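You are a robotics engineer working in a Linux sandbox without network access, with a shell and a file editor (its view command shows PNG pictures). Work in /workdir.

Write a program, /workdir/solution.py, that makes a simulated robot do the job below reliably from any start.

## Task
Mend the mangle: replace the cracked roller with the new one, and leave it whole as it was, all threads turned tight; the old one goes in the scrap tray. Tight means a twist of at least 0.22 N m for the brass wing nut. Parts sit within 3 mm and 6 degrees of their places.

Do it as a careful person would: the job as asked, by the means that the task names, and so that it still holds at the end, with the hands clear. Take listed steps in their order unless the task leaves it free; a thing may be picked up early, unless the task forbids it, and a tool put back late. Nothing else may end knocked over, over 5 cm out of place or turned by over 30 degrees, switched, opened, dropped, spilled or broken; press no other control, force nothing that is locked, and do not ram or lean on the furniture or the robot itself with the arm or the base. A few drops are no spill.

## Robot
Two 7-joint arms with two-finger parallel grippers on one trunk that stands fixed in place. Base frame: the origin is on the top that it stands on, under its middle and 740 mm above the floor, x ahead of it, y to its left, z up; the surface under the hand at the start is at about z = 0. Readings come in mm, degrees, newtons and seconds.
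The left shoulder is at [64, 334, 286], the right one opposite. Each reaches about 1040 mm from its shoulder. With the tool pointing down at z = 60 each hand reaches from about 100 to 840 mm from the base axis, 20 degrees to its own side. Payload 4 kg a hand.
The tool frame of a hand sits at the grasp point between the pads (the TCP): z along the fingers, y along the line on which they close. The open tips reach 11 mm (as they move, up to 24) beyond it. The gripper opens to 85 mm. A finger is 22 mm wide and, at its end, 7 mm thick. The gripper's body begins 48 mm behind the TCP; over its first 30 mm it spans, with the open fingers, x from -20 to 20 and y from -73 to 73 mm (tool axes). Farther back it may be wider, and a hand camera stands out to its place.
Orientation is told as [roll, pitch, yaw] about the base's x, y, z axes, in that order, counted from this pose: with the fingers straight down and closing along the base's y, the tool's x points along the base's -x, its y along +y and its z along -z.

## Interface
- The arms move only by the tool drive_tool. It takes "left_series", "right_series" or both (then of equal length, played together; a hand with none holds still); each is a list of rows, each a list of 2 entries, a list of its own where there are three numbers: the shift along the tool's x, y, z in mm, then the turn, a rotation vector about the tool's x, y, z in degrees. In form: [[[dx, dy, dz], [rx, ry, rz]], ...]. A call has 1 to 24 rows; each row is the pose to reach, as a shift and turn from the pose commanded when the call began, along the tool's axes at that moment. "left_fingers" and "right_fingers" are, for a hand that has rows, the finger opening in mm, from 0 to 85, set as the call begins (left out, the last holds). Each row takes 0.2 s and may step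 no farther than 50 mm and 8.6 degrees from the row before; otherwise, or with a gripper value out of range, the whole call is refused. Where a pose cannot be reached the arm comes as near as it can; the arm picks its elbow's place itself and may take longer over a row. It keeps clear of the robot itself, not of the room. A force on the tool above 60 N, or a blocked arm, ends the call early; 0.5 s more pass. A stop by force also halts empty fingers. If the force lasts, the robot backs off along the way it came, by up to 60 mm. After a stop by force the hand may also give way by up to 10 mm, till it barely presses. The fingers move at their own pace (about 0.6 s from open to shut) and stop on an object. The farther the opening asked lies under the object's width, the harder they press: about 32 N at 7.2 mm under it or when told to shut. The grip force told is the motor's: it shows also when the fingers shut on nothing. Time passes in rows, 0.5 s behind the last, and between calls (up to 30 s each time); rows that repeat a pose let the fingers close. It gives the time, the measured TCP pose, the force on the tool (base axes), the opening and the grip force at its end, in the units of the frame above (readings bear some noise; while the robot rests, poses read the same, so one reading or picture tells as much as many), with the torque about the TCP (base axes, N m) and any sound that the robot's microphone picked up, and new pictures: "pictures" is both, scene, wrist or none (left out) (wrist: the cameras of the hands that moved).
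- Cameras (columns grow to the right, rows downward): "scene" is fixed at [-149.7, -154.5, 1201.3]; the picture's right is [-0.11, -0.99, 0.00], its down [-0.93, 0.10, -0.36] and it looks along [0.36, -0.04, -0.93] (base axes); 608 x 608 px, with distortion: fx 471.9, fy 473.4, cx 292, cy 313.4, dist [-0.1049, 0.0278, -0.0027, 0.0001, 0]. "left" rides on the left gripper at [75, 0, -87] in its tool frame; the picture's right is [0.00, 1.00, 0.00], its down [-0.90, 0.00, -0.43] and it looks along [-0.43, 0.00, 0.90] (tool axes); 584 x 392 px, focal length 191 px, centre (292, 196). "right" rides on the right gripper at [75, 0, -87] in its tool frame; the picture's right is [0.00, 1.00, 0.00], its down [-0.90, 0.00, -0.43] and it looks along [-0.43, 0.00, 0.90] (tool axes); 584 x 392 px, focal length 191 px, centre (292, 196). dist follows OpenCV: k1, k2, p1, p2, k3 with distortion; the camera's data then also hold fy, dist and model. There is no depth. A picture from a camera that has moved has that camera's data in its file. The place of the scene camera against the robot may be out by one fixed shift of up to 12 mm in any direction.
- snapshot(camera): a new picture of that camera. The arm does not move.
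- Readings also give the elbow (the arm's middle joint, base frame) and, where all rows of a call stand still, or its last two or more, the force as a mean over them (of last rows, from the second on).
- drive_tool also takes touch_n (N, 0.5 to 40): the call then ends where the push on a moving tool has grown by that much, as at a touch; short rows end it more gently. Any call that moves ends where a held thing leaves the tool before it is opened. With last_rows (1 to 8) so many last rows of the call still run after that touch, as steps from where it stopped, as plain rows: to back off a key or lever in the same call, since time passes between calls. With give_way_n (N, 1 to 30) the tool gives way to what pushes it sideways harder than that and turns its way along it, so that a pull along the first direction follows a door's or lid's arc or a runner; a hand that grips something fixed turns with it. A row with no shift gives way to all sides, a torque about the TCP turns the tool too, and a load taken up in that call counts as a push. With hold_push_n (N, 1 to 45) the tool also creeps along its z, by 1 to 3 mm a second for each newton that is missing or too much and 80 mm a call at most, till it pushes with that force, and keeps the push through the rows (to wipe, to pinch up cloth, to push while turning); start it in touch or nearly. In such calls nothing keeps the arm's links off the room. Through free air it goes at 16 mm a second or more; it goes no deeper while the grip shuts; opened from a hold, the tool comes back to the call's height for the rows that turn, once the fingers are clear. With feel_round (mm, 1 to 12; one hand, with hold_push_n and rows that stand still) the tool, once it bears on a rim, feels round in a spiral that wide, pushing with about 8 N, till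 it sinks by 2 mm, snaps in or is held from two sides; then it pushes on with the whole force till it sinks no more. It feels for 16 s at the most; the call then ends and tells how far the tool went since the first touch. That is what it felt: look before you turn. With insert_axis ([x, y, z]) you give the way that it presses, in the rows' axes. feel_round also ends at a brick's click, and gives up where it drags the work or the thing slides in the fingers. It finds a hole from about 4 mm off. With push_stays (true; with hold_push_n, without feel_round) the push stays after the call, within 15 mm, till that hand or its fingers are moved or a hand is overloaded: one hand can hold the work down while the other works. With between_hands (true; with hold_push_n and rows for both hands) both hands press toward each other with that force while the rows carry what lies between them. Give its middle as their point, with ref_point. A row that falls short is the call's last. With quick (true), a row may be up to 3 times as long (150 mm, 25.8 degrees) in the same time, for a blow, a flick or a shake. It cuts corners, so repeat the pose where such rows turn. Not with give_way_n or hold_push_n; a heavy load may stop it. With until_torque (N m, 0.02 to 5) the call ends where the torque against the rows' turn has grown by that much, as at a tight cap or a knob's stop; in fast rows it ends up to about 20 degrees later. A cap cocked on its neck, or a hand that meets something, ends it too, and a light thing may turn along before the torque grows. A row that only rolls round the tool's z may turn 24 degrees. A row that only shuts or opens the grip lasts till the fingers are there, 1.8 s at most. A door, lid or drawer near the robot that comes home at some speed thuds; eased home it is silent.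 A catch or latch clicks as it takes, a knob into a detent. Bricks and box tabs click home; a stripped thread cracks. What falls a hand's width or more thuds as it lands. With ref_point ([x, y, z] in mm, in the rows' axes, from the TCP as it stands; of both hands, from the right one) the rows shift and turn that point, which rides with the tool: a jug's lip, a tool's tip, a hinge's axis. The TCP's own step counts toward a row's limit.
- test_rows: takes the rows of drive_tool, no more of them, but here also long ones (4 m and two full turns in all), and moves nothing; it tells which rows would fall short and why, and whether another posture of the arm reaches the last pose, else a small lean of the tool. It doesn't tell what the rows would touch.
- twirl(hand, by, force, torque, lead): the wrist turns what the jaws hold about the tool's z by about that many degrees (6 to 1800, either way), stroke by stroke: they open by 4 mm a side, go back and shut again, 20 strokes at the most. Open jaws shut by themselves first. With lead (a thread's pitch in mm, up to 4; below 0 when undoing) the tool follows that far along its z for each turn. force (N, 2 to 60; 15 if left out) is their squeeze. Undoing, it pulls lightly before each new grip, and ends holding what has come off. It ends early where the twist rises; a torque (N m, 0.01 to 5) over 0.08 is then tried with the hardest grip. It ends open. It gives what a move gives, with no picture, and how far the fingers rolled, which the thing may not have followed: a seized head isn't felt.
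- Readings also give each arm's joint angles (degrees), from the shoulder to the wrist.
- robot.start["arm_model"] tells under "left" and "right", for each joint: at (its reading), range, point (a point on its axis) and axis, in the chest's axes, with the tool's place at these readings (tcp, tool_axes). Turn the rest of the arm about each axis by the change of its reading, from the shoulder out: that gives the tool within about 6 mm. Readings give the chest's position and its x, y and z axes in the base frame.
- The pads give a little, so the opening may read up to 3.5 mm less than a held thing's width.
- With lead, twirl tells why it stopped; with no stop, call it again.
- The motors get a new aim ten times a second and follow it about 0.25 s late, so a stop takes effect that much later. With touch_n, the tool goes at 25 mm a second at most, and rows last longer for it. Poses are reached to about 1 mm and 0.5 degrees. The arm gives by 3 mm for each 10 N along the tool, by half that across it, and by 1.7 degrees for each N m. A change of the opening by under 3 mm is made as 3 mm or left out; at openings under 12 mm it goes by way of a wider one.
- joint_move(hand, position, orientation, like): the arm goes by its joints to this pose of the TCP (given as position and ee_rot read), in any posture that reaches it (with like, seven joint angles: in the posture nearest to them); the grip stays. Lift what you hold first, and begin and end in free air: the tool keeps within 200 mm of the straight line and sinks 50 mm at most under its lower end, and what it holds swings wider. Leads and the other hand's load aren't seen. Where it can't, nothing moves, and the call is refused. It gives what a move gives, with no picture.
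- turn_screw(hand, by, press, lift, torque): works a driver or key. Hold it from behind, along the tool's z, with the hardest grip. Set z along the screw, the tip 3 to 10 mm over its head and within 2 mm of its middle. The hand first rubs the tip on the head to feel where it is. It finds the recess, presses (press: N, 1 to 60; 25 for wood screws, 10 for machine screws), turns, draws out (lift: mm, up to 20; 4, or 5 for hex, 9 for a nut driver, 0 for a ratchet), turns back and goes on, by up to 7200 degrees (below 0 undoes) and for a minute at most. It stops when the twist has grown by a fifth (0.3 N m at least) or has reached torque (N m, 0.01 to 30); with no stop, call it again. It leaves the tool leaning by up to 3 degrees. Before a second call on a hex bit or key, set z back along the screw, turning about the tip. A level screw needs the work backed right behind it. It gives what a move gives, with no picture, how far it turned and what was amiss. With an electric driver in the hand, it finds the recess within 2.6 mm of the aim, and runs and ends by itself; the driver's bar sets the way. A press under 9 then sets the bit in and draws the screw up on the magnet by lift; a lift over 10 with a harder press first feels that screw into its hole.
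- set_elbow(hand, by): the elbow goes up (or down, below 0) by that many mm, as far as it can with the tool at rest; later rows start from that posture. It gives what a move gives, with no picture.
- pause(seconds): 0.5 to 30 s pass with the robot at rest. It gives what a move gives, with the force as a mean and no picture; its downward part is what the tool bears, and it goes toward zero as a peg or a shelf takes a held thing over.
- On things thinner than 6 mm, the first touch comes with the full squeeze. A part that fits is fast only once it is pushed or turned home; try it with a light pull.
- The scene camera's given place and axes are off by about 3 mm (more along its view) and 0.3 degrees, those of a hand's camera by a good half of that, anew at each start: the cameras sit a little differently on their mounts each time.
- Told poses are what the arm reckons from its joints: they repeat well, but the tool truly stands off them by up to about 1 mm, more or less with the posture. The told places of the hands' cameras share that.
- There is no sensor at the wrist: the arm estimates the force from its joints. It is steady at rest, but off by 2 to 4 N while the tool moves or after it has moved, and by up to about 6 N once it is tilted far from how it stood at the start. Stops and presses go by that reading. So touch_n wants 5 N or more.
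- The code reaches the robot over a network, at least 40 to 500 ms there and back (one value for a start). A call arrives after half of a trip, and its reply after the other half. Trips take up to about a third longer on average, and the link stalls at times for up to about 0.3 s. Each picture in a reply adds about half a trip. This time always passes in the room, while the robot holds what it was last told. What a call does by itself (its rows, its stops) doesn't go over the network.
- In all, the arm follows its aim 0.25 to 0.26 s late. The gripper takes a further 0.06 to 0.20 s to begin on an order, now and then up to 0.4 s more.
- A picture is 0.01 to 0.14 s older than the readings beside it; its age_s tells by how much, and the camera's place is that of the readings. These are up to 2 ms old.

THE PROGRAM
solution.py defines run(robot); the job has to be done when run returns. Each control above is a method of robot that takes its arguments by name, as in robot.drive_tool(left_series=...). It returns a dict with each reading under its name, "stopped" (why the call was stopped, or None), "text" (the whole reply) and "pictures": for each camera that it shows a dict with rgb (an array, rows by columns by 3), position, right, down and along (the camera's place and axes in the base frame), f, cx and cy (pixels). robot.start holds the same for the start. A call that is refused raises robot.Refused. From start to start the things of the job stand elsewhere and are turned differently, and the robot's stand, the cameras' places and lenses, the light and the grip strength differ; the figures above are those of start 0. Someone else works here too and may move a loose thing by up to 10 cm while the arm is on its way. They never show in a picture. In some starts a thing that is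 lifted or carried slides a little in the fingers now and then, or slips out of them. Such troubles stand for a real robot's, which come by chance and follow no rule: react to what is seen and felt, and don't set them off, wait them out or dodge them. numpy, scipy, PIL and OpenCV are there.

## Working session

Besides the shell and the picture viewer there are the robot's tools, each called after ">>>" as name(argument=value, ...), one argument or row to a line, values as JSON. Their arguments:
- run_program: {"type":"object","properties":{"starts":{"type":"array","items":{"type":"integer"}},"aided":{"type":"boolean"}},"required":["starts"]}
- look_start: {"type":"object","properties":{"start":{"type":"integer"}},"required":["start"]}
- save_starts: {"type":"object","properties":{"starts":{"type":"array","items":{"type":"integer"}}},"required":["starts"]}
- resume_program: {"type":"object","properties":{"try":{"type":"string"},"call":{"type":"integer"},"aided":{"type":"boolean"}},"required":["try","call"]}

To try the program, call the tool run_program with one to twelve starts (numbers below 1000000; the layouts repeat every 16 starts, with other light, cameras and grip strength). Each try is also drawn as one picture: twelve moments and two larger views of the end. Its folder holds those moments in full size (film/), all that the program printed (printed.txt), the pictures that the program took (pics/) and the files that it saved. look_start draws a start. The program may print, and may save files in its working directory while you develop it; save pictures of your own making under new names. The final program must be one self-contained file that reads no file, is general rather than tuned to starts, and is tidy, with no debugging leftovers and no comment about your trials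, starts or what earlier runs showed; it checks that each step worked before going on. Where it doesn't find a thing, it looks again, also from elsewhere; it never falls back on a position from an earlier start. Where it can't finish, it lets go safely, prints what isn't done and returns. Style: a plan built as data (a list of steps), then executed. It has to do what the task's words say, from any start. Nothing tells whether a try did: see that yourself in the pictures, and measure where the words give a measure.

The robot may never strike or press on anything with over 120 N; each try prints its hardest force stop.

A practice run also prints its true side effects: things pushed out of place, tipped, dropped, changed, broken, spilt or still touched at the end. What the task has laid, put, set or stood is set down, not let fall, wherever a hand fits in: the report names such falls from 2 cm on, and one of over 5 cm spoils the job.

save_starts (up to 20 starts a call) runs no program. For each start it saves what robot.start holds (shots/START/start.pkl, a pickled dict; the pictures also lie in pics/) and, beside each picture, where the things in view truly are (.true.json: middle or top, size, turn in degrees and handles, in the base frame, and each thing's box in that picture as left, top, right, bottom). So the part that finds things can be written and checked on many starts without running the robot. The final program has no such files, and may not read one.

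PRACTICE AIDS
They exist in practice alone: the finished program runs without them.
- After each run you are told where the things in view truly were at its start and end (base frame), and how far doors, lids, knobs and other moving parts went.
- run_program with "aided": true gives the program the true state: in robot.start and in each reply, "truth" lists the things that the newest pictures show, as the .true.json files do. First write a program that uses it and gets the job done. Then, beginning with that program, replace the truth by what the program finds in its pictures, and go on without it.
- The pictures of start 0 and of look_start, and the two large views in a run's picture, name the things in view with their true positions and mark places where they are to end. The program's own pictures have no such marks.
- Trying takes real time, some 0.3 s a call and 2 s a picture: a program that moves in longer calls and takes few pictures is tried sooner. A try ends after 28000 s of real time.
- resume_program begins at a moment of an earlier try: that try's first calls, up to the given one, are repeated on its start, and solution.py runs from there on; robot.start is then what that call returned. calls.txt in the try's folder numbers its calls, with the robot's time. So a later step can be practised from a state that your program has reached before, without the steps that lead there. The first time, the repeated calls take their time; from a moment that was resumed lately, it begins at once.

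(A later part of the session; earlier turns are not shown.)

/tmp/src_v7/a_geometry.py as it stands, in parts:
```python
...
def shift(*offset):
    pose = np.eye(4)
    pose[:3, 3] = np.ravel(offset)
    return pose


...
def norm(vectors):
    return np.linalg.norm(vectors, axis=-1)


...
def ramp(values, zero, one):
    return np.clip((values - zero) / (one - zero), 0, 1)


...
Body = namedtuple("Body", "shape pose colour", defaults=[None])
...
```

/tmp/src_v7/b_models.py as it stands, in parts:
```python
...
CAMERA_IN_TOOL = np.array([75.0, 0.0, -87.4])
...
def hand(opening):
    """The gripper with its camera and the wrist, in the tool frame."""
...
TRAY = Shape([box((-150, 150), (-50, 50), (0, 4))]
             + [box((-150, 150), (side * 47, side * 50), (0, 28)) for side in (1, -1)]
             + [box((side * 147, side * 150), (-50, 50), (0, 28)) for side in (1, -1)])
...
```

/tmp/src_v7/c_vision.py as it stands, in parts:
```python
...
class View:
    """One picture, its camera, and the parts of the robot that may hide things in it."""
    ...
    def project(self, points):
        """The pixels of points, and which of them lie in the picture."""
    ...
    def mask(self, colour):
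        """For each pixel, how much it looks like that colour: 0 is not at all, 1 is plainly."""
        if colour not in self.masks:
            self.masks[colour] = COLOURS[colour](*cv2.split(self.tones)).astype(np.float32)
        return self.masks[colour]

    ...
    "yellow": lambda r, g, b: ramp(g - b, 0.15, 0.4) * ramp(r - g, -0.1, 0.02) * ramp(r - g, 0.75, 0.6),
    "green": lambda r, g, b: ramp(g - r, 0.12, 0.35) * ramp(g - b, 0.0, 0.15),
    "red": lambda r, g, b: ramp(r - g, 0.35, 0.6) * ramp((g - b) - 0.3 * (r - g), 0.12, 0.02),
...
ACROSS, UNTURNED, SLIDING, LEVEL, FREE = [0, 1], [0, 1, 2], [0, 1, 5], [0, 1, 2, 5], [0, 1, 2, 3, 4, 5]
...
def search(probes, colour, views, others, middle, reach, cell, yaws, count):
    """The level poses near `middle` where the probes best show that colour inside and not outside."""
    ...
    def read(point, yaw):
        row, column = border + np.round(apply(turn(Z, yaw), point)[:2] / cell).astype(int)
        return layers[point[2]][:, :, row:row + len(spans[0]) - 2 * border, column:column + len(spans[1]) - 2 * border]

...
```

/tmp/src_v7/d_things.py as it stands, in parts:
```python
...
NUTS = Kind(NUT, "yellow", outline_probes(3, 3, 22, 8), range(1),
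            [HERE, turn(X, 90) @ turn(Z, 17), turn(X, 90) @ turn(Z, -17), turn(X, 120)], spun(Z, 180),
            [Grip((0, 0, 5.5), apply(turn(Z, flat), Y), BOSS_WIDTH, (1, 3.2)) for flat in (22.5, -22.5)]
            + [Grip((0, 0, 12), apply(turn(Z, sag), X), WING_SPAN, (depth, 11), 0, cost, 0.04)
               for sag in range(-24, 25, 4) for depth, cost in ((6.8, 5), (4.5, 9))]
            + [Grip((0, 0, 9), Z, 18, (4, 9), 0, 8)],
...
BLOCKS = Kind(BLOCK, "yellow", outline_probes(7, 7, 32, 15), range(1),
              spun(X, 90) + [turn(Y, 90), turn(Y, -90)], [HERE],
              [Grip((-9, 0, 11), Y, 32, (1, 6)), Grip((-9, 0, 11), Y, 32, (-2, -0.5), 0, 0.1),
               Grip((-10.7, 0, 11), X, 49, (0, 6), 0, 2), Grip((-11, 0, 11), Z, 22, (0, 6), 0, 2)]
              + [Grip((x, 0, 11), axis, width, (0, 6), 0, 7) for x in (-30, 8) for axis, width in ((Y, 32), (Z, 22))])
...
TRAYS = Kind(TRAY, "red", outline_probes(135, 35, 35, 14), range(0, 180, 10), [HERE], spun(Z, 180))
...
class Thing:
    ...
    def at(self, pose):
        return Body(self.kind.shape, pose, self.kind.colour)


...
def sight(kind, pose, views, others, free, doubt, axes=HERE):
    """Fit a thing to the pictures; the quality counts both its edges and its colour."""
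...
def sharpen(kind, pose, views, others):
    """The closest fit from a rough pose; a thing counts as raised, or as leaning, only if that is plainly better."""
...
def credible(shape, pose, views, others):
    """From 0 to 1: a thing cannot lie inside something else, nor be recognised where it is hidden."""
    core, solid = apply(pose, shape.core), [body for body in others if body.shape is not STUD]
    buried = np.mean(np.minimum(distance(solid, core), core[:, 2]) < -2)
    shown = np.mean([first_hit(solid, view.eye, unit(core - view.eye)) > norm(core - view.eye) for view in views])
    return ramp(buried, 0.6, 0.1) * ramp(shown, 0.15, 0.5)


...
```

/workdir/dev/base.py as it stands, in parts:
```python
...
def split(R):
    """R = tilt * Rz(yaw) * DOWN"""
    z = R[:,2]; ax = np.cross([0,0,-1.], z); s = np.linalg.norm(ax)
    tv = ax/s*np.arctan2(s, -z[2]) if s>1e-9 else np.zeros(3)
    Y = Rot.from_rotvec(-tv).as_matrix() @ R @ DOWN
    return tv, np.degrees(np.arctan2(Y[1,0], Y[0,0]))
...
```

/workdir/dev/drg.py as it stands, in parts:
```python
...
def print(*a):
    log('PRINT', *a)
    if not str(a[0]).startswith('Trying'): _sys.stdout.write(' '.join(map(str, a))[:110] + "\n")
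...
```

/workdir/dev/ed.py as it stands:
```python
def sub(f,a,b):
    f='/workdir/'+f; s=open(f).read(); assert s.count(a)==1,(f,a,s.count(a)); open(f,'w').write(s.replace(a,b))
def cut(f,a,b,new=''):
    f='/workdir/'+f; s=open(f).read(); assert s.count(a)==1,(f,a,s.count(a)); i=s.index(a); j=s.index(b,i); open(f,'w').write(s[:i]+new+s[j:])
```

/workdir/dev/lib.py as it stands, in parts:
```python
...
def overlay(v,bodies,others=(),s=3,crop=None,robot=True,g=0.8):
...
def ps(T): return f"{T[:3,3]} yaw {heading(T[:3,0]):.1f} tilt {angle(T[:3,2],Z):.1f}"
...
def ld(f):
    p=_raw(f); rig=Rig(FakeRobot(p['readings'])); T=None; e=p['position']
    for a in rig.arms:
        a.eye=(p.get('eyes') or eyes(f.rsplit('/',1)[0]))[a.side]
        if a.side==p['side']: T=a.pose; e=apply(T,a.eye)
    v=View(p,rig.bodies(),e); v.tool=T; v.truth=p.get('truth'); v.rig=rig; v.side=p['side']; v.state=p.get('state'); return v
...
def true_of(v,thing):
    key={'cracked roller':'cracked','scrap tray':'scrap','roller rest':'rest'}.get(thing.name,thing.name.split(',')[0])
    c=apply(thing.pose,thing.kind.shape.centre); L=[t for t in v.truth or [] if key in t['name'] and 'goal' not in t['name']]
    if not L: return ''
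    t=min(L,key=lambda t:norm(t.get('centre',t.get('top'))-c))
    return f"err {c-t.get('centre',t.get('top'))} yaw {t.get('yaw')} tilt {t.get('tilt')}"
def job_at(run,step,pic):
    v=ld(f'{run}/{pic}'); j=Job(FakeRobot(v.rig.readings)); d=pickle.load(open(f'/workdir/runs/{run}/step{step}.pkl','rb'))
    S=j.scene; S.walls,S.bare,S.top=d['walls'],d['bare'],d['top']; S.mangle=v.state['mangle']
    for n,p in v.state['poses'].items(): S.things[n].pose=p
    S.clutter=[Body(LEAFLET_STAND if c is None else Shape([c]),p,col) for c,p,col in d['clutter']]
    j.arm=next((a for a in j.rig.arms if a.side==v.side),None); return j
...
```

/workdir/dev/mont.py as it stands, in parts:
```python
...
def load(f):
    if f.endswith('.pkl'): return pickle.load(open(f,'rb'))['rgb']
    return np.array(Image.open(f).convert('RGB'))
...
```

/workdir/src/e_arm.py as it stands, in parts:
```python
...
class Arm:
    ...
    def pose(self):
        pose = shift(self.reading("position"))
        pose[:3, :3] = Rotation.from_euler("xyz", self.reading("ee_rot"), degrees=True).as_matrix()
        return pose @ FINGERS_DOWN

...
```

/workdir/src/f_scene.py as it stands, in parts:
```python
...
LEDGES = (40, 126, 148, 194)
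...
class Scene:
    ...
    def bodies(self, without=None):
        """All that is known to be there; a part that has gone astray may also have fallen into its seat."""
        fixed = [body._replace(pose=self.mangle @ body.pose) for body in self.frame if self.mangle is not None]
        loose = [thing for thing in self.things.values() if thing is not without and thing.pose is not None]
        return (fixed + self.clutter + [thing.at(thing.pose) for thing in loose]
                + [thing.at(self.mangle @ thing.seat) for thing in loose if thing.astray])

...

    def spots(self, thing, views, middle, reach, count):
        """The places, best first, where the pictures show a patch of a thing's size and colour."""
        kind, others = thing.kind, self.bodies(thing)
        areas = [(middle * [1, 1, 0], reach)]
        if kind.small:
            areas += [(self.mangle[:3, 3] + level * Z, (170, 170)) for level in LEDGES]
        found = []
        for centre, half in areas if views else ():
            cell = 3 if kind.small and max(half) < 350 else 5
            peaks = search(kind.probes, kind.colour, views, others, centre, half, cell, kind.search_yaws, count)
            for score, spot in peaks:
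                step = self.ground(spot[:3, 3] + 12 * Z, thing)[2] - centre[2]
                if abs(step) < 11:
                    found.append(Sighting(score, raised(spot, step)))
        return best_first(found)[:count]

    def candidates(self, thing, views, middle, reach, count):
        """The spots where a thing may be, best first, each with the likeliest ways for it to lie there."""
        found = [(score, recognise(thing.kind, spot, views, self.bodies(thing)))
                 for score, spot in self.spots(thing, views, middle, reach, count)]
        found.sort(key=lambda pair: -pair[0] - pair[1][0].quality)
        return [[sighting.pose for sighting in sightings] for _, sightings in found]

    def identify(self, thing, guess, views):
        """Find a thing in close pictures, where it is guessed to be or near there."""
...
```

View /tmp/o.png

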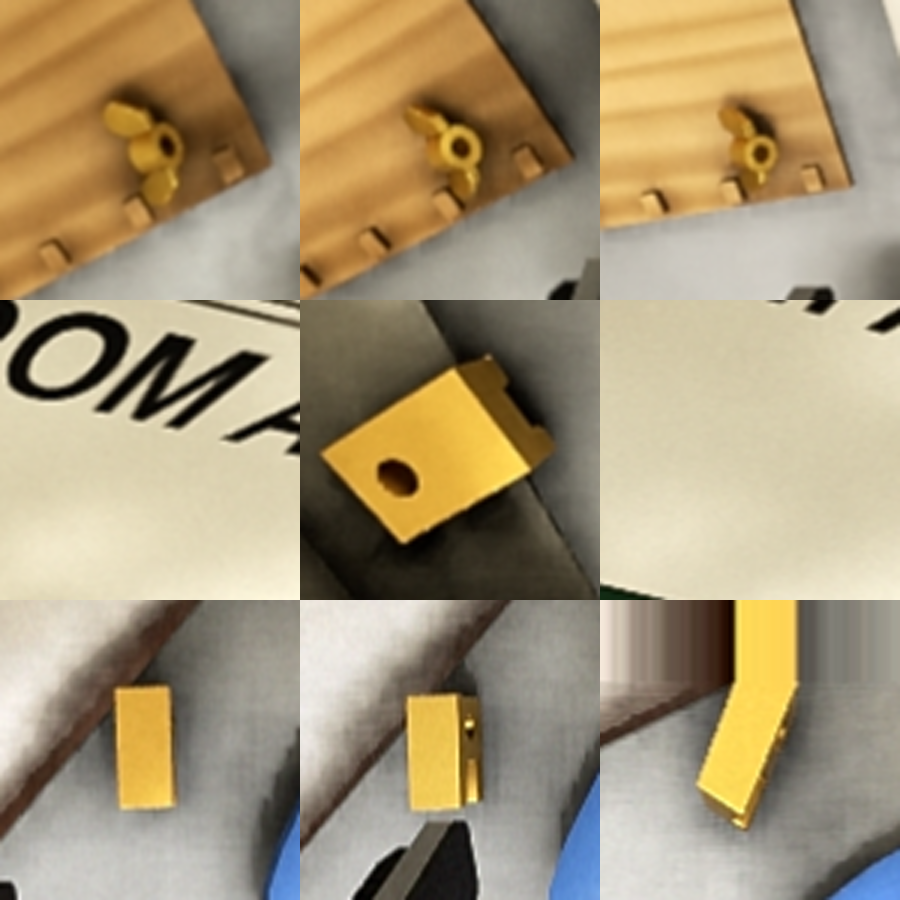

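```bash
cd /workdir; cp -r src /tmp/src_v8; cat > /tmp/ed7.py <<'EOF'
exec(open('/workdir/dev/ed.py').read())
sub('src/c_vision.py','''    "green": lambda''','''    "brass": lambda r, g, b: ramp(2 * g - r - b, 0.2, 1.0) * ramp(r - g, -0.1, 0.02),
    "green": lambda''')
cut('src/f_scene.py','    def spots(','                step = self.ground','''    def spots(self, thing, views, middle, reach, count):
        """The places, best first, where the pictures show a patch of a thing's size and colour.

        A small part may also lie on a ledge of the mangle, or on the roller rest, whose wood is nearly as yellow as brass.
        """
        kind, others, rest = thing.kind, self.bodies(thing), self.things["roller rest"].pose
        areas = [(middle * [1, 1, 0], reach, kind.colour)]
        if kind.small:
            areas += [(self.mangle[:3, 3] + level * Z, (170, 170), kind.colour) for level in LEDGES]
        if kind in (NUTS, BLOCKS) and rest is not None:
            areas.append((rest[:3, 3] + 5 * Z, (110, 110), "brass"))
        found = []
        for centre, half, colour in areas if views else ():
            cell = 3 if kind.small and max(half) < 350 else 5
            for score, spot in search(kind.probes, colour, views, others, centre, half, cell, kind.search_yaws, count):
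''')
sub('src/f_scene.py','''A small part may also lie on a ledge of the mangle, or on the roller rest, whose wood is nearly as yellow as brass.''','''A small part may also lie on a ledge of the mangle, or on the roller rest, which is nearly as yellow as brass.''')
EOF
python /tmp/ed7.py; cat > /tmp/lost2.py <<'EOF'
exec(open('/workdir/dev/lib.py').read())
run='038_start0'; j=job_at(run,3,'v016'); S=j.scene; t=S.things['wing nut, plain end']; t.astray=True
print('rest',ps(S.things['roller rest'].pose))
V=[ld(f'{run}/v0{i}') for i in (16,17)]
for sc,sp in S.spots(t,V,t.pose[:3,3],(130,130),3): print(round(sc,2),sp[:3,3])
for poses in S.candidates(t,V,t.pose[:3,3],(130,130),1):
    for p in poses: s=sharpen(t.kind,p,V,S.bodies(t)); print(round(s.quality,2),ps(s.pose))
print(S.identify(t,t.pose,V),ps(t.pose),true_of(V[0],t))
ims=[overlay(v,[t.at(t.pose)],S.bodies(t),4,35) for v in V]
c=V[0].project(np.array([[163,39,13.]]))[0][0]
m=cv2.resize(cv2.getRectSubPix(V[0].mask('brass'),(140,140),tuple(map(float,c))),(280,280)); ims.append(np.dstack([(m*255).astype(np.uint8)]*3))
cv2.imwrite('/tmp/o.png',np.hstack(ims)[...,::-1])
EOF
python /tmp/lost2.py
```

```text
rest [204.72  76.42   0.  ] yaw 90.1 tilt 0.0
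0.87 [165.72  37.42   5.  ]
0.39 [162.07  32.05  17.43] yaw 175.2 tilt 120.0
0.39 [162.07  32.06  17.43] yaw 175.2 tilt 120.0
0.31 [166.03  30.41  13.  ] yaw -170.0 tilt 90.0
0.29 [162.51  33.55   5.  ] yaw 156.2 tilt 0.0
0.29 [162.51  33.55   5.  ] yaw -23.8 tilt 0.0
True [162.07  32.05  17.43] yaw 175.2 tilt 120.0 err [-0.16  2.11 -0.82] yaw -4.0 tilt 121
```

View /tmp/o.png

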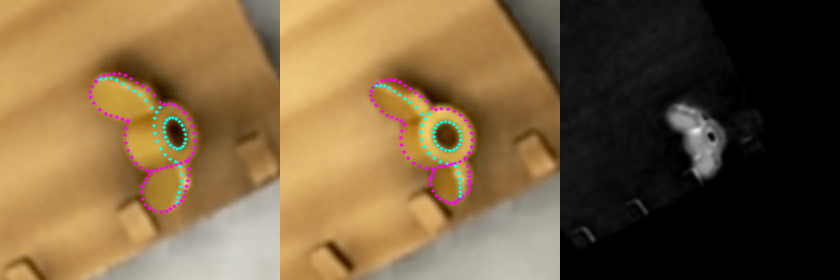

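```bash
cd /workdir; sed -i 's/5 \* Z, (110, 110), "brass"/5 * Z, (75, 75), "brass"/' src/f_scene.py; python /tmp/lost2.py | tail -1; python dev/build.py && python dev/lint.py; sed -n '/def spots(self, thing/,/return best_first/p' solution.py; timeout 400 python dev/mock.py 2 | tail -2; cp solution.py /tmp/sol_final_039.py; cp -r src /tmp/src_v9
```

```text
True [162.07  32.05  17.43] yaw 175.2 tilt 120.0 err [-0.16  2.11 -0.82] yaw -4.0 tilt 121
1888 lines
unused attr __doc__
unused local look_again {'view'}
    def spots(self, thing, views, middle, reach, count):
        """The places, best first, where the pictures show a patch of a thing's size and colour.

        A small part may also lie on a ledge of the mangle, or on the roller rest, which is nearly as yellow as brass.
        """
        kind, others, rest = thing.kind, self.bodies(thing), self.things["roller rest"].pose
        areas = [(middle * [1, 1, 0], reach, kind.colour)]
        if kind.small:
            areas += [(self.mangle[:3, 3] + level * Z, (170, 170), kind.colour) for level in LEDGES]
        if kind in (NUTS, BLOCKS) and rest is not None:
            areas.append((rest[:3, 3] + 5 * Z, (75, 75), "brass"))
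        found = []
        for centre, half, colour in areas if views else ():
            cell = 3 if kind.small and max(half) < 350 else 5
            for score, spot in search(kind.probes, colour, views, others, centre, half, cell, kind.search_yaws, count):
                step = self.ground(spot[:3, 3] + 12 * Z, thing)[2] - centre[2]
                if abs(step) < 11:
                    found.append(Sighting(score, raised(spot, step)))
        return best_first(found)[:count]
The mangle is mended.
554 calls 1139 s
```

```bash
cd /workdir; cmp solution.py /tmp/sol_final_039.py && echo clean; cat > /tmp/fp.py <<'EOF'
exec(open('/workdir/dev/lib.py').read())
for s in range(40,52):
    run=f'034_start{s}'; j=job_at(run,3,'v014'); S=j.scene; t=S.things['wing nut, plain end']; r=S.things['roller rest'].pose
    out=[]
    for ids in (range(3,12),(12,13)):
        V=[ld(f'{run}/v{i:03d}') for i in ids]
        out.append([round(float(a),2) for a,_ in search(NUTS.probes,'brass',V,S.bodies(t),r[:3,3]+5*Z,(75,75),3,range(1),2)])
    print(s,out,end=' ; ')
EOF
python /tmp/fp.py
```

```text
clean
40 [[], []] ; 41 [[], []] ; 42 [[], []] ; 43 [[], []] ; 44 [[], []] ; 45 [[], []] ; 46 [[], []] ; 47 [[], []] ; 48 [[], []] ; 49 [[], []] ; 50 [[], []] ; 51 [[], []] ; 
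```

>>> run_program(
  starts=[64,65,66,67,68,69,70,71,72,73,74,75],
)

```text
start 64: the program ran to its end; ended at 1687 s after 871 calls; force stops 0; side effects: none; picture: runs/039_start64/film.png
truly, at the start (base frame, mm): new roller middle [237.0, -59.0, 23.0], turned -178.0 degrees; pressure bar middle [245.0, -250.0, 186.0], turned -90.0 degrees; bearing block middle [245.0, -119.0, 137.0], turned 90.0 degrees; coil spring middle [245.0, -109.0, 163.0], turned -90.0 degrees; bearing block middle [245.0, -381.0, 137.0], turned -90.0 degrees; coil spring middle [245.0, -391.0, 163.0], turned -90.0 degrees; brass wing nut middle [245.0, -109.0, 204.0], turned -90.0 degrees; brass wing nut middle [245.0, -391.0, 204.0], turned -90.0 degrees; cracked roller middle [245.0, -250.0, 126.0], turned -90.0 degrees; mangle scrap top [170.0, -610.0, 4.0], turned -90.0 degrees; table mangle crank middle [245.0, -283.0, 74.0], turned to 0.0 degrees (shut 0.0, open 360.0); mangle leaflet middle [476.0, 173.0, 133.0], turned -90.0 degrees; roller rest middle [205.0, 75.0, 6.0], turned -90.0 degrees
truly, at the end (base frame, mm): new roller middle [245.0, -250.0, 126.0], turned 90.0 degrees; pressure bar middle [246.0, -251.0, 186.0], turned -90.0 degrees; bearing block middle [245.0, -119.0, 137.0], turned 90.0 degrees; coil spring middle [245.0, -108.0, 163.0], turned -95.0 degrees; bearing block middle [246.0, -381.0, 137.0], turned -90.0 degrees; brass wing nut middle [245.0, -109.0, 204.0], turned -31.0 degrees; brass wing nut middle [245.0, -391.0, 204.0], turned 32.0 degrees; cracked roller middle [171.0, -612.0, 26.0], turned -180.0 degrees; mangle scrap top [170.0, -610.0, 4.0], turned -90.0 degrees; mangle leaflet middle [476.0, 173.0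, 133.0], turned -90.0 degrees
truly, parts that move: table mangle crank turns from 0 (shut) to 360 (open) degrees: 0 at the start, 0 to 0 on the way, 0 at the end
Trying again with the spring, crank end: the fingers shut to 0 mm, not 21 mm
The mangle is mended.

start 65: the program ran to its end; ended at 1356 s after 833 calls; force stops 0; side effects: none; picture: runs/039_start65/film.png
truly, at the start (base frame, mm): new roller middle [78.0, 104.0, 28.0], turned 7.0 degrees; pressure bar middle [195.0, -200.0, 186.0], turned -90.0 degrees; bearing block middle [195.0, -69.0, 137.0], turned 90.0 degrees; coil spring middle [195.0, -59.0, 163.0], turned -90.0 degrees; bearing block middle [195.0, -330.0, 137.0], turned -90.0 degrees; coil spring middle [195.0, -341.0, 163.0], turned -90.0 degrees; brass wing nut middle [195.0, -59.0, 204.0], turned -90.0 degrees; brass wing nut middle [195.0, -341.0, 204.0], turned -90.0 degrees; cracked roller middle [195.0, -200.0, 126.0], turned -90.0 degrees; mangle scrap top [120.0, -560.0, 4.0], turned -90.0 degrees; table mangle crank middle [195.0, -232.0, 74.0], turned to 0.0 degrees (shut 0.0, open 360.0); mangle leaflet middle [382.0, 183.0, 133.0], turned -93.0 degrees
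truly, at the end (base frame, mm): new roller middle [194.0, -199.0, 126.0], turned 90.0 degrees; pressure bar middle [195.0, -200.0, 186.0], turned -90.0 degrees; bearing block middle [195.0, -69.0, 137.0], turned 90.0 degrees; coil spring middle [195.0, -58.0, 163.0], turned -91.0 degrees; bearing block middle [195.0, -330.0, 137.0], turned -90.0 degrees; coil spring middle [195.0, -341.0, 163.0], turned 31.0 degrees; brass wing nut middle [195.0, -59.0, 204.0], turned -64.0 degrees; brass wing nut middle [195.0, -341.0, 204.0], turned -91.0 degrees; cracked roller middle [120.0, -558.0, 26.0], turned -180.0 degrees; mangle scrap top [121.0, -560.0, 4.0], turned -90.0 degrees; mangle leaflet middle [382.0, 183.0, 133.0], turned -93.0 degrees; scrap tray middle [121.0, -560.0, 14.0], turned -90.0 degrees
truly, parts that move: table mangle crank turns from 0 (shut) to 360 (open) degrees: 0 at the start, 0 to 0 on the way, 0 at the end
The mangle is mended.

start 66: the program ran to its end; ended at 1574 s after 948 calls; force stops 0; side effects: none; picture: runs/039_start66/film.png
truly, at the start (base frame, mm): new roller middle [81.0, 142.0, 23.0], turned -153.0 degrees; pressure bar middle [245.0, 150.0, 186.0], turned -90.0 degrees; bearing block middle [245.0, 281.0, 137.0], turned 90.0 degrees; bearing block middle [245.0, 19.0, 137.0], turned -90.0 degrees; coil spring middle [245.0, 9.0, 163.0], turned -90.0 degrees; brass wing nut middle [245.0, 291.0, 204.0], turned -90.0 degrees; brass wing nut middle [245.0, 9.0, 204.0], turned -90.0 degrees; cracked roller middle [245.0, 150.0, 126.0], turned -90.0 degrees; mangle scrap top [170.0, -210.0, 4.0], turned -90.0 degrees; table mangle crank middle [245.0, 117.0, 74.0], turned to 0.0 degrees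 (shut 0.0, open 360.0); mangle leaflet middle [492.0, 529.0, 133.0], turned -88.0 degrees
truly, at the end (base frame, mm): new roller middle [246.0, 151.0, 126.0], turned -90.0 degrees; pressure bar middle [246.0, 150.0, 186.0], turned -90.0 degrees; bearing block middle [245.0, 280.0, 137.0], turned 90.0 degrees; coil spring middle [244.0, 292.0, 163.0], turned -86.0 degrees; bearing block middle [245.0, 20.0, 137.0], turned -90.0 degrees; coil spring middle [244.0, 10.0, 163.0], turned 7.0 degrees; brass wing nut middle [245.0, 291.0, 204.0], turned 75.0 degrees; brass wing nut middle [245.0, 9.0, 204.0], turned -59.0 degrees; cracked roller middle [171.0, -208.0, 26.0], turned -180.0 degrees; mangle scrap top [170.0, -210.0, 4.0], turned -90.0 degrees
truly, parts that move: table mangle crank turns from 0 (shut) to 360 (open) degrees: 0 at the start, 0 to 0 on the way, 0 at the end
Trying again with the cracked roller: stopped in row 7 (left hand): the held thing left the tool; the commanded pose is now the measured one
Trying again with the wing nut, plain end: the fingers shut to 0 mm, not 15 mm
The mangle is mended.

start 67: the program ran to its end; ended at 1592 s after 992 calls; force stops 0; side effects: none; picture: runs/039_start67/film.png
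truly, at the start (base frame, mm): new roller middle [184.0, -48.0, 28.0], turned -1.0 degrees; pressure bar middle [245.0, -300.0, 186.0], turned -90.0 degrees; bearing block middle [245.0, -169.0, 137.0], turned 90.0 degrees; coil spring middle [245.0, -159.0, 163.0], turned -90.0 degrees; bearing block middle [245.0, -430.0, 137.0], turned -90.0 degrees; coil spring middle [245.0, -441.0, 163.0], turned -90.0 degrees; brass wing nut middle [245.0, -159.0, 204.0], turned -90.0 degrees; brass wing nut middle [245.0, -441.0, 204.0], turned -90.0 degrees; cracked roller middle [245.0, -300.0, 126.0], turned -90.0 degrees; mangle scrap top [170.0, -660.0, 4.0], turned -90.0 degrees; mangle leaflet middle [449.0, 70.0, 133.0], turned -84.0 degrees; table mangle crank middle [245.0, -332.0, 74.0], turned to 0.0 degrees (shut 0.0, open 360.0)
truly, at the end (base frame, mm): new roller middle [246.0, -300.0, 126.0], turned -90.0 degrees; pressure bar middle [246.0, -299.0, 186.0], turned -90.0 degrees; bearing block middle [246.0, -170.0, 137.0], turned 90.0 degrees; coil spring middle [244.0, -158.0, 163.0], turned -98.0 degrees; bearing block middle [246.0, -430.0, 137.0], turned -90.0 degrees; coil spring middle [246.0, -441.0, 163.0], turned 29.0 degrees; brass wing nut middle [245.0, -159.0, 204.0], turned -46.0 degrees; brass wing nut middle [245.0, -441.0, 204.0], turned 15.0 degrees; cracked roller middle [185.0, -658.0, 26.0], turned 180.0 degrees; mangle scrap top [171.0, -660.0, 4.0], turned -90.0 degrees; table mangle crank middle [245.0, -332.0, 74.0], turned to 0.0 degrees (shut 0.0, open 360.0)
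truly, parts that move: table mangle crank turns from 0 (shut) to 360 (open) degrees: 0 at the start, 0 to 0 on the way, 0 at the end
Trying again with the block, crank end: the fingers shut to 0 mm, not 32 mm
Stopped: the scrap tray is nowhere to be seen. Not done: see that the cracked roller is still in the scrap tray; take the hands clear

start 68: the program ran to its end; ended at 1622 s after 868 calls; force stops 0; side effects: none; picture: runs/039_start68/film.png
truly, at the start (base frame, mm): new roller middle [227.0, 64.0, 28.0], turned 19.0 degrees; pressure bar middle [245.0, -250.0, 186.0], turned -90.0 degrees; bearing block middle [245.0, -119.0, 137.0], turned 90.0 degrees; bearing block middle [245.0, -381.0, 137.0], turned -90.0 degrees; brass wing nut middle [245.0, -109.0, 204.0], turned -90.0 degrees; brass wing nut middle [245.0, -391.0, 204.0], turned -90.0 degrees; cracked roller middle [245.0, -250.0, 126.0], turned -90.0 degrees; mangle scrap top [170.0, -610.0, 4.0], turned -90.0 degrees; mangle leaflet middle [474.0, 50.0, 133.0], turned -93.0 degrees; table mangle crank middle [245.0, -283.0, 74.0], turned to 0.0 degrees (shut 0.0, open 360.0)
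truly, at the end (base frame, mm): new roller middle [245.0, -249.0, 126.0], turned 90.0 degrees; pressure bar middle [245.0, -249.0, 186.0], turned -90.0 degrees; bearing block middle [245.0, -119.0, 137.0], turned 91.0 degrees; bearing block middle [246.0, -381.0, 137.0], turned -90.0 degrees; brass wing nut middle [245.0, -109.0, 204.0], turned -163.0 degrees; brass wing nut middle [245.0, -391.0, 204.0], turned 23.0 degrees; cracked roller middle [171.0, -611.0, 26.0], turned -180.0 degrees; mangle scrap top [170.0, -610.0, 4.0], turned -90.0 degrees
truly, parts that move: table mangle crank turns from 0 (shut) to 360 (open) degrees: 0 at the start, 0 to 0 on the way, 0 at the end
Trying again with the wing nut, plain end: the fingers shut to 0 mm, not 15 mm
The mangle is mended.

start 69: the program ran to its end; ended at 1561 s after 975 calls; force stops 0; side effects: none; picture: runs/039_start69/film.png
truly, at the start (base frame, mm): new roller middle [206.0, -15.0, 28.0], turned -30.0 degrees; pressure bar middle [195.0, -300.0, 186.0], turned -90.0 degrees; bearing block middle [195.0, -169.0, 137.0], turned 90.0 degrees; coil spring middle [195.0, -159.0, 163.0], turned -90.0 degrees; bearing block middle [195.0, -430.0, 137.0], turned -90.0 degrees; brass wing nut middle [195.0, -159.0, 204.0], turned -90.0 degrees; brass wing nut middle [195.0, -441.0, 204.0], turned -90.0 degrees; cracked roller middle [195.0, -300.0, 126.0], turned -90.0 degrees; mangle scrap top [120.0, -660.0, 4.0], turned -90.0 degrees; mangle leaflet middle [439.0, 70.0, 133.0], turned -89.0 degrees; roller rest middle [226.0, 19.0, 6.0], turned -120.0 degrees; table mangle crank middle [195.0, -332.0, 74.0], turned to 0.0 degrees (shut 0.0, open 360.0)
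truly, at the end (base frame, mm): new roller middle [196.0, -298.0, 126.0], turned -90.0 degrees; pressure bar middle [194.0, -300.0, 186.0], turned -90.0 degrees; bearing block middle [195.0, -169.0, 137.0], turned 90.0 degrees; coil spring middle [195.0, -159.0, 163.0], turned -30.0 degrees; bearing block middle [195.0, -431.0, 137.0], turned -90.0 degrees; coil spring middle [194.0, -442.0, 163.0], turned -111.0 degrees; brass wing nut middle [195.0, -159.0, 204.0], turned -30.0 degrees; brass wing nut middle [195.0, -441.0, 204.0], turned -130.0 degrees; cracked roller middle [120.0, -659.0, 26.0], turned -180.0 degrees; mangle scrap top [120.0, -660.0, 4.0], turned -90.0 degrees; table mangle crank middle [195.0, -332.0, 74.0], turned to 0.0 degrees (shut 0.0, open 360.0)
truly, parts that move: table mangle crank turns from 0 (shut) to 360 (open) degrees: 0 at the start, 0 to 0 on the way, 0 at the end
Trying again with the block, plain end: stopped in row 4 (right hand): the held thing left the tool; the commanded pose is now the measured one
The mangle is mended.

start 70: the program ran to its end; ended at 1584 s after 836 calls; force stops 0; side effects: none; picture: runs/039_start70/film.png
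truly, at the start (base frame, mm): new roller middle [226.0, -55.0, 23.0], turned 178.0 degrees; pressure bar middle [245.0, -250.0, 186.0], turned -90.0 degrees; bearing block middle [245.0, -119.0, 137.0], turned 90.0 degrees; coil spring middle [245.0, -109.0, 163.0], turned -90.0 degrees; bearing block middle [245.0, -380.0, 137.0], turned -90.0 degrees; coil spring middle [245.0, -391.0, 163.0], turned -90.0 degrees; brass wing nut middle [245.0, -109.0, 204.0], turned -90.0 degrees; brass wing nut middle [245.0, -391.0, 204.0], turned -90.0 degrees; cracked roller middle [245.0, -250.0, 126.0], turned -90.0 degrees; mangle scrap top [170.0, -610.0, 4.0], turned -90.0 degrees; table mangle crank middle [245.0, -282.0, 74.0], turned to 0.0 degrees (shut 0.0, open 360.0); mangle leaflet middle [438.0, 221.0, 133.0], turned -90.0 degrees; roller rest middle [205.0, 75.0, 6.0], turned -90.0 degrees
truly, at the end (base frame, mm): new roller middle [244.0, -249.0, 126.0], turned 90.0 degrees; pressure bar middle [245.0, -250.0, 186.0], turned -90.0 degrees; bearing block middle [245.0, -120.0, 137.0], turned 90.0 degrees; coil spring middle [246.0, -109.0, 163.0], turned -92.0 degrees; bearing block middle [245.0, -381.0, 137.0], turned -90.0 degrees; coil spring middle [246.0, -390.0, 163.0], turned 159.0 degrees; brass wing nut middle [245.0, -109.0, 204.0], turned -26.0 degrees; brass wing nut middle [245.0, -391.0, 204.0], turned 33.0 degrees; cracked roller middle [170.0, -611.0, 26.0], turned 180.0 degrees; mangle scrap top [170.0, -610.0, 4.0], turned -90.0 degrees; mangle leaflet middle [438.0, 221.0, 133.0], turned -90.0 degrees
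truly, parts that move: table mangle crank turns from 0 (shut) to 360 (open) degrees: 0 at the start, 0 to 0 on the way, 0 at the end
Trying again with the wing nut, crank end: stopped in row 5 (right hand): the held thing left the tool; the commanded pose is now the measured one
The mangle is mended.

start 71: the program ran to its end; ended at 1467 s after 969 calls; force stops 0; side effects: none; picture: runs/039_start71/film.png
truly, at the start (base frame, mm): new roller middle [93.0, 110.0, 28.0], turned 4.0 degrees; pressure bar middle [195.0, -200.0, 186.0], turned -90.0 degrees; bearing block middle [195.0, -69.0, 137.0], turned 90.0 degrees; bearing block middle [195.0, -331.0, 137.0], turned -90.0 degrees; brass wing nut middle [195.0, -59.0, 204.0], turned -90.0 degrees; brass wing nut middle [195.0, -341.0, 204.0], turned -90.0 degrees; cracked roller middle [195.0, -200.0, 126.0], turned -90.0 degrees; mangle scrap top [120.0, -560.0, 4.0], turned -90.0 degrees; mangle leaflet middle [361.0, 242.0, 133.0], turned -87.0 degrees; table mangle crank middle [195.0, -233.0, 74.0], turned to 0.0 degrees (shut 0.0, open 360.0)
truly, at the end (base frame, mm): new roller middle [194.0, -201.0, 126.0], turned 90.0 degrees; pressure bar middle [195.0, -200.0, 186.0], turned -90.0 degrees; bearing block middle [195.0, -69.0, 137.0], turned 90.0 degrees; bearing block middle [195.0, -330.0, 137.0], turned -90.0 degrees; brass wing nut middle [195.0, -59.0, 204.0], turned 109.0 degrees; brass wing nut middle [195.0, -341.0, 204.0], turned -88.0 degrees; cracked roller middle [118.0, -557.0, 26.0], turned 180.0 degrees; mangle scrap top [120.0, -560.0, 4.0], turned -90.0 degrees; mangle leaflet middle [361.0, 242.0, 133.0], turned -87.0 degrees; scrap tray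 middle [120.0, -560.0, 14.0], turned -90.0 degrees
truly, parts that move: table mangle crank turns from 0 (shut) to 360 (open) degrees: 0 at the start, 0 to 0 on the way, 0 at the end
Trying again with the block, plain end: stopped in row 11 (left hand): the held thing left the tool; the commanded pose is now the measured one
Trying again with the spring, crank end: stopped in row 17 (right hand): the held thing left the tool; the commanded pose is now the measured one
The mangle is mended.

start 72: the program ran to its end; ended at 1524 s after 974 calls; force stops 0; side effects: none; picture: runs/039_start72/film.png
truly, at the start (base frame, mm): new roller middle [209.0, -36.0, 23.0], turned -173.0 degrees; pressure bar middle [195.0, -250.0, 186.0], turned -90.0 degrees; bearing block middle [195.0, -119.0, 137.0], turned 90.0 degrees; coil spring middle [195.0, -109.0, 163.0], turned -90.0 degrees; bearing block middle [195.0, -380.0, 137.0], turned -90.0 degrees; coil spring middle [195.0, -391.0, 163.0], turned -90.0 degrees; brass wing nut middle [195.0, -109.0, 204.0], turned -90.0 degrees; brass wing nut middle [195.0, -391.0, 204.0], turned -90.0 degrees; cracked roller middle [195.0, -250.0, 126.0], turned -90.0 degrees; mangle scrap top [120.0, -610.0, 4.0], turned -90.0 degrees; mangle leaflet middle [415.0, 220.0, 133.0], turned -89.0 degrees; table mangle crank middle [195.0, -282.0, 74.0], turned to 0.0 degrees (shut 0.0, open 360.0)
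truly, at the end (base frame, mm): new roller middle [196.0, -250.0, 126.0], turned 90.0 degrees; pressure bar middle [196.0, -250.0, 186.0], turned -90.0 degrees; bearing block middle [195.0, -119.0, 137.0], turned 90.0 degrees; coil spring middle [196.0, -108.0, 163.0], turned -87.0 degrees; bearing block middle [195.0, -381.0, 137.0], turned -90.0 degrees; coil spring middle [195.0, -391.0, 163.0], turned 123.0 degrees; brass wing nut middle [195.0, -109.0, 204.0], turned -27.0 degrees; brass wing nut middle [195.0, -391.0, 204.0], turned 74.0 degrees; cracked roller middle [120.0, -608.0, 26.0], turned -180.0 degrees; mangle scrap top [120.0, -610.0, 4.0], turned -90.0 degrees; mangle leaflet middle [415.0, 220.0, 133.0], turned -89.0 degrees; table mangle crank middle [195.0, -282.0, 74.0], turned to 0.0 degrees (shut 0.0, open 360.0)
truly, parts that move: table mangle crank turns from 0 (shut) to 360 (open) degrees: 0 at the start, 0 to 0 on the way, 0 at the end
Trying again with the wing nut, crank end: stopped in row 4 (right hand): the held thing left the tool; the commanded pose is now the measured one
The mangle is mended.

start 73: the program ran to its end; ended at 3245 s after 1825 calls; force stops 0; side effects: none; picture: runs/039_start73/film.png
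truly, at the start (base frame, mm): new roller middle [203.0, -2.0, 23.0], turned 180.0 degrees; pressure bar middle [195.0, -200.0, 186.0], turned -90.0 degrees; bearing block middle [195.0, -69.0, 137.0], turned 90.0 degrees; bearing block middle [195.0, -331.0, 137.0], turned -90.0 degrees; brass wing nut middle [195.0, -59.0, 204.0], turned -90.0 degrees; brass wing nut middle [195.0, -341.0, 204.0], turned -90.0 degrees; cracked roller middle [195.0, -200.0, 126.0], turned -90.0 degrees; mangle scrap top [120.0, -560.0, 4.0], turned -90.0 degrees; mangle leaflet middle [449.0, 200.0, 133.0], turned -90.0 degrees; table mangle crank middle [195.0, -233.0, 74.0], turned to 0.0 degrees (shut 0.0, open 360.0)
truly, at the end (base frame, mm): new roller middle [195.0, -200.0, 126.0], turned -90.0 degrees; pressure bar middle [450.0, -291.0, 8.0], turned -90.0 degrees; bearing block middle [195.0, -69.0, 137.0], turned 91.0 degrees; coil spring middle [447.0, 10.0, 18.0], turned 35.0 degrees; bearing block middle [195.0, -331.0, 137.0], turned -89.0 degrees; coil spring middle [195.0, -340.0, 163.0], turned 92.0 degrees; brass wing nut middle [370.0, -150.0, 11.0], turned -90.0 degrees; brass wing nut middle [371.0, -351.0, 11.0], turned 119.0 degrees; cracked roller middle [121.0, -557.0, 26.0], turned -180.0 degrees; mangle scrap top [120.0, -560.0, 4.0], turned -90.0 degrees; scrap tray middle [120.0, -560.0, 14.0], turned -90.0 degrees
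truly, parts that move: table mangle crank turns from 0 (shut) to 360 (open) degrees: 0 at the start, 0 to 0 on the way, 0 at the end
Trying again with the spring, plain end: stopped in row 11 (right hand): the held thing left the tool; the commanded pose is now the measured one
Trying again with the spring, plain end: stopped in row 16 (right hand): the held thing left the tool; the commanded pose is now the measured one
Trying again with the spring, plain end: stopped in row 15 (right hand): the held thing left the tool; the commanded pose is now the measured one
Trying again with the spring, plain end: no grip reaches it
Trying again with the spring, plain end: the fingers shut to 0 mm, not 30 mm
Trying again with the spring, plain end: no grip reaches it
Trying again with the spring, plain end: no grip reaches it
Trying again with the spring, plain end: the fingers shut to 0 mm, not 30 mm
Stopped: the spring, plain end is nowhere to be seen. Not done: refit the spring, plain end; refit the pressure bar; refit the wing nut, crank end; refit the wing nut, plain end; see that the cracked roller is still in the scrap tray; take the hands clear

start 74: the program ran to its end; ended at 1499 s after 826 calls; force stops 0; side effects: none; picture: runs/039_start74/film.png
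truly, at the start (base frame, mm): new roller middle [220.0, 73.0, 28.0], turned -28.0 degrees; pressure bar middle [245.0, -250.0, 186.0], turned -90.0 degrees; bearing block middle [245.0, -119.0, 137.0], turned 90.0 degrees; bearing block middle [245.0, -381.0, 137.0], turned -90.0 degrees; brass wing nut middle [245.0, -109.0, 204.0], turned -90.0 degrees; brass wing nut middle [245.0, -391.0, 204.0], turned -90.0 degrees; cracked roller middle [245.0, -250.0, 126.0], turned -90.0 degrees; mangle scrap top [170.0, -610.0, 4.0], turned -90.0 degrees; table mangle crank middle [245.0, -283.0, 74.0], turned to 0.0 degrees (shut 0.0, open 360.0); mangle leaflet middle [495.0, 186.0, 133.0], turned -91.0 degrees; scrubbing brush middle [540.0, -670.0, 21.0], turned -75.0 degrees
truly, at the end (base frame, mm): new roller middle [245.0, -250.0, 126.0], turned -90.0 degrees; pressure bar middle [245.0, -250.0, 186.0], turned -90.0 degrees; bearing block middle [246.0, -119.0, 137.0], turned 90.0 degrees; bearing block middle [245.0, -380.0, 137.0], turned -90.0 degrees; brass wing nut middle [245.0, -109.0, 204.0], turned -78.0 degrees; brass wing nut middle [245.0, -391.0, 204.0], turned -102.0 degrees; cracked roller middle [170.0, -612.0, 26.0], turned -180.0 degrees; mangle scrap top [170.0, -610.0, 4.0], turned -90.0 degrees
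truly, parts that move: table mangle crank turns from 0 (shut) to 360 (open) degrees: 0 at the start, 0 to 0 on the way, 0 at the end
Trying again with the spring, plain end: stopped in row 24 (right hand): the held thing left the tool; the commanded pose is now the measured one
Trying again with the spring, crank end: stopped in row 4 (right hand): the held thing left the tool; the commanded pose is now the measured one
Trying again with the spring, crank end: stopped in row 11 (right hand): the force on the tool changed by as much as was asked; the commanded pose now lies on the row's line, as far along as the tool got
The mangle is mended.

start 75: the program ran to its end; ended at 1942 s after 1067 calls; force stops 0; side effects: none; picture: runs/039_start75/film.png
truly, at the start (base frame, mm): new roller middle [333.0, 287.0, 23.0], turned -93.0 degrees; pressure bar middle [245.0, 150.0, 186.0], turned -90.0 degrees; bearing block middle [245.0, 281.0, 137.0], turned 90.0 degrees; coil spring middle [245.0, 291.0, 163.0], turned -90.0 degrees; bearing block middle [245.0, 19.0, 137.0], turned -90.0 degrees; coil spring middle [245.0, 9.0, 163.0], turned -90.0 degrees; brass wing nut middle [245.0, 291.0, 204.0], turned -90.0 degrees; brass wing nut middle [245.0, 9.0, 204.0], turned -90.0 degrees; cracked roller middle [245.0, 150.0, 126.0], turned -90.0 degrees; mangle scrap top [170.0, -210.0, 4.0], turned -90.0 degrees; mangle leaflet middle [480.0, 493.0, 133.0], turned -92.0 degrees; table mangle crank middle [245.0, 117.0, 74.0], turned to 0.0 degrees (shut 0.0, open 360.0); roller rest middle [205.0, 475.0, 6.0], turned -90.0 degrees
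truly, at the end (base frame, mm): new roller middle [245.0, 149.0, 126.0], turned -90.0 degrees; pressure bar middle [246.0, 149.0, 186.0], turned -90.0 degrees; bearing block middle [246.0, 280.0, 137.0], turned 90.0 degrees; coil spring middle [245.0, 291.0, 163.0], turned -95.0 degrees; bearing block middle [246.0, 20.0, 137.0], turned -90.0 degrees; coil spring middle [245.0, 9.0, 163.0], turned 28.0 degrees; brass wing nut middle [245.0, 291.0, 204.0], turned -92.0 degrees; brass wing nut middle [245.0, 9.0, 204.0], turned 168.0 degrees; cracked roller middle [170.0, -210.0, 26.0], turned 0.0 degrees; mangle scrap top [170.0, -210.0, 4.0], turned -90.0 degrees
truly, parts that move: table mangle crank turns from 0 (shut) to 360 (open) degrees: 0 at the start, 0 to 0 on the way, 0 at the end
Trying again with the block, crank end: stopped in row 7 (left hand): the held thing left the tool; the commanded pose is now the measured one
Trying again with the spring, crank end: stopped in row 24 (left hand): the held thing left the tool; the commanded pose is now the measured one
Trying again with the pressure bar: stopped in row 6 (right hand): the held thing left the tool; the commanded pose is now the measured one
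Trying again with the wing nut, crank end: stopped in row 10 (left hand): the held thing left the tool; the commanded pose is now the measured one
The mangle is mended.
```

```bash
cd /workdir; cat runs/039_start67/pics/$(ls runs/039_start67/pics | grep json | tail -1) | tr -d ' \n' | cut -c1-400; echo; cat >> dev/lib.py <<'EOF'
import json
def plain_views(run):
    """views of a run of the clean build: {call: View} (nominal eye, own hand as the only robot body)"""
    V={}
    for f in glob.glob(f'/workdir/runs/{run}/pics/*.png'):
        n,side=os.path.basename(f)[:-4].split('_'); p=json.load(open(f[:-4]+'.json'))
        if side=='scene' or int(n)==0: continue
        p['rgb']=cv2.imread(f)[...,::-1].copy(); A=np.array([p['right'],p['down'],p['along']])
        T=np.eye(4); T[:3,:3]=Rotation.from_matrix(A.T@np.array([[0,1,0],[-.903,0,-.43],[-.43,0,.903]])).as_matrix(); T[:3,3]=p['position']-T[:3,:3]@CAMERA_IN_TOOL
        v=View(p,[Body(hand(45),T)],p['position']); v.tool=T; v.side=side; V[int(n)]=v
    return dict(sorted(V.items()))
EOF
cat > /tmp/tr.py <<'EOF'
exec(open('/workdir/dev/lib.py').read())
V=plain_views('039_start67'); P=np.array([[171,-660,14.]])
L=[n for n,v in V.items() if v.project(P)[1][0] and norm((v.eye-P[0])[:2])<110 and v.eye[2]<420]; print(L)
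T=shift(171,-660,0); ims=[]
for n in L[:4]:
    v=V[n]; s=sight(TRAYS,T,[v],[],SLIDING,4); print(n,round(s.quality,2),ps(s.pose))
    ims.append(np.hstack([v.rgb,np.dstack([(255*v.mask('red')).astype(np.uint8)]*3)])[:300])
cv2.imwrite('/tmp/o.png',cv2.resize(np.vstack(ims[1:3]),None,fx=.8,fy=.8,interpolation=cv2.INTER_AREA)[...,::-1])
EOF
python /tmp/tr.py
```

```text
{"position":[287.3,-838.7,219.4],"right":[-0.1746,-0.9847,-0.0023],"down":[-0.8895,0.1567,0.4293],"along":[-0.4223,0.077,-0.9032],"f":190.7,"cx":292.0,"cy":196.0,"age_s":0.034}

[453, 456, 474, 485, 488, 491, 494, 935, 941, 989]
453 0.59 [ 167.88 -661.59    0.  ] yaw 0.1 tilt 0.0
456 0.58 [ 167.51 -661.28    0.  ] yaw -0.0 tilt 0.0
474 0.48 [ 169.35 -663.07    0.  ] yaw 0.1 tilt 0.0
485 0.61 [ 168.36 -660.9     0.  ] yaw 0.2 tilt 0.0
```

View /tmp/o.png

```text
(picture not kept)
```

```bash
cd /workdir; cat > /tmp/tr.py <<'EOF'
exec(open('/workdir/dev/lib.py').read())
V=plain_views('039_start67'); print([(n,v.side[0],*v.eye.round().astype(int).tolist()) for n,v in V.items() if n>925])
j=job_at('034_start51',19,'v090'); S=j.scene; t=S.things['scrap tray']; r=S.things['cracked roller']
for ids,pose in (((453,456),None),((485,488),shift(185,-658,26.5)),((935,941),shift(185,-658,26.5)),([n for n in V if n>=989],shift(185,-658,26.5))):
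    W=[V[i] for i in ids]; r.pose=pose
    for dx in (0,8,15):
        g=shift(170+dx,-660,0); s=sharpen(TRAYS,g,W,S.bodies(t)); print(ids,dx,round(s.quality,2),s.pose[:2,3],round(credible(TRAY,s.pose,W,S.bodies(t)),2),S.identify(t,g,W),t.pose[:2,3])
EOF
python /tmp/tr.py
```

```text
[(932, 'r', 283, -828, 219), (935, 'r', 217, -705, 219), (938, 'r', 433, -682, 419), (941, 'r', 235, -682, 419), (944, 'r', 235, -882, 419), (947, 'r', 435, -846, 420), (951, 'l', 335, 331, 538), (952, 'r', 154, -590, 536), (960, 'l', 434, 331, 468), (963, 'l', 373, 185, 488), (966, 'l', 319, 21, 467), (971, 'r', 434, -331, 468), (974, 'r', 374, -184, 487), (977, 'r', 320, -20, 467), (989, 'r', 131, -682, 218), (992, 'r', -7, -688, 220), (995, 'r', 281, -700, 219), (998, 'r', 287, -839, 219), (1002, 'l', 334, 332, 538), (1003, 'r', 154, -590, 537), (1011, 'l', 394, 421, 488), (1014, 'l', 444, 152, 467), (1017, 'l', 150, -11, 468), (1022, 'r', 394, -420, 488), (1025, 'r', 446, -150, 469), (1028, 'r', 152, 12, 468), (1040, 'r', 284, -700, 218), (1043, 'r', 289, -839, 218), (1046, 'r', 283, -700, 219), (1049, 'r', 289, -839, 219)]
(453, 456) 0 0.59 [ 167.77 -661.5 ] 1.0 True [ 167.77 -661.5 ]
(453, 456) 8 0.59 [ 167.79 -661.5 ] 1.0 True [ 167.79 -661.5 ]
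(453, 456) 15 0.51 [ 183.12 -661.48] 1.0 True [ 183.12 -661.48]
(485, 488) 0 0.6 [ 168.61 -660.83] 1.0 True [ 168.61 -660.83]
(485, 488) 8 0.6 [ 168.64 -660.83] 1.0 True [ 168.64 -660.83]
(485, 488) 15 0.53 [ 183.3  -660.79] 1.0 True [ 183.3  -660.79]
(935, 941) 0 0.53 [ 169.49 -660.28] 1.0 True [ 169.49 -660.28]
(935, 941) 8 0.54 [ 169.47 -660.27] 1.0 True [ 169.47 -660.27]
(935, 941) 15 0.45 [ 185.74 -660.16] 1.0 True [ 185.74 -660.16]
[989, 992, 995, 998, 1002, 1003, 1011, 1014, 1017, 1022, 1025, 1028, 1040, 1043, 1046, 1049] 0 0.41 [ 169.65 -662.72] 1.0 True [ 169.65 -662.72]
[989, 992, 995, 998, 1002, 1003, 1011, 1014, 1017, 1022, 1025, 1028, 1040, 1043, 1046, 1049] 8 0.41 [ 169.63 -662.72] 1.0 True [ 169.63 -662.72]
[989, 992, 995, 998, 1002, 1003, 1011, 1014, 1017, 1022, 1025, 1028, 1040, 1043, 1046, 1049] 15 0.32 [ 185.35 -662.81] 1.0 False [ 169.63 -662.72]
```

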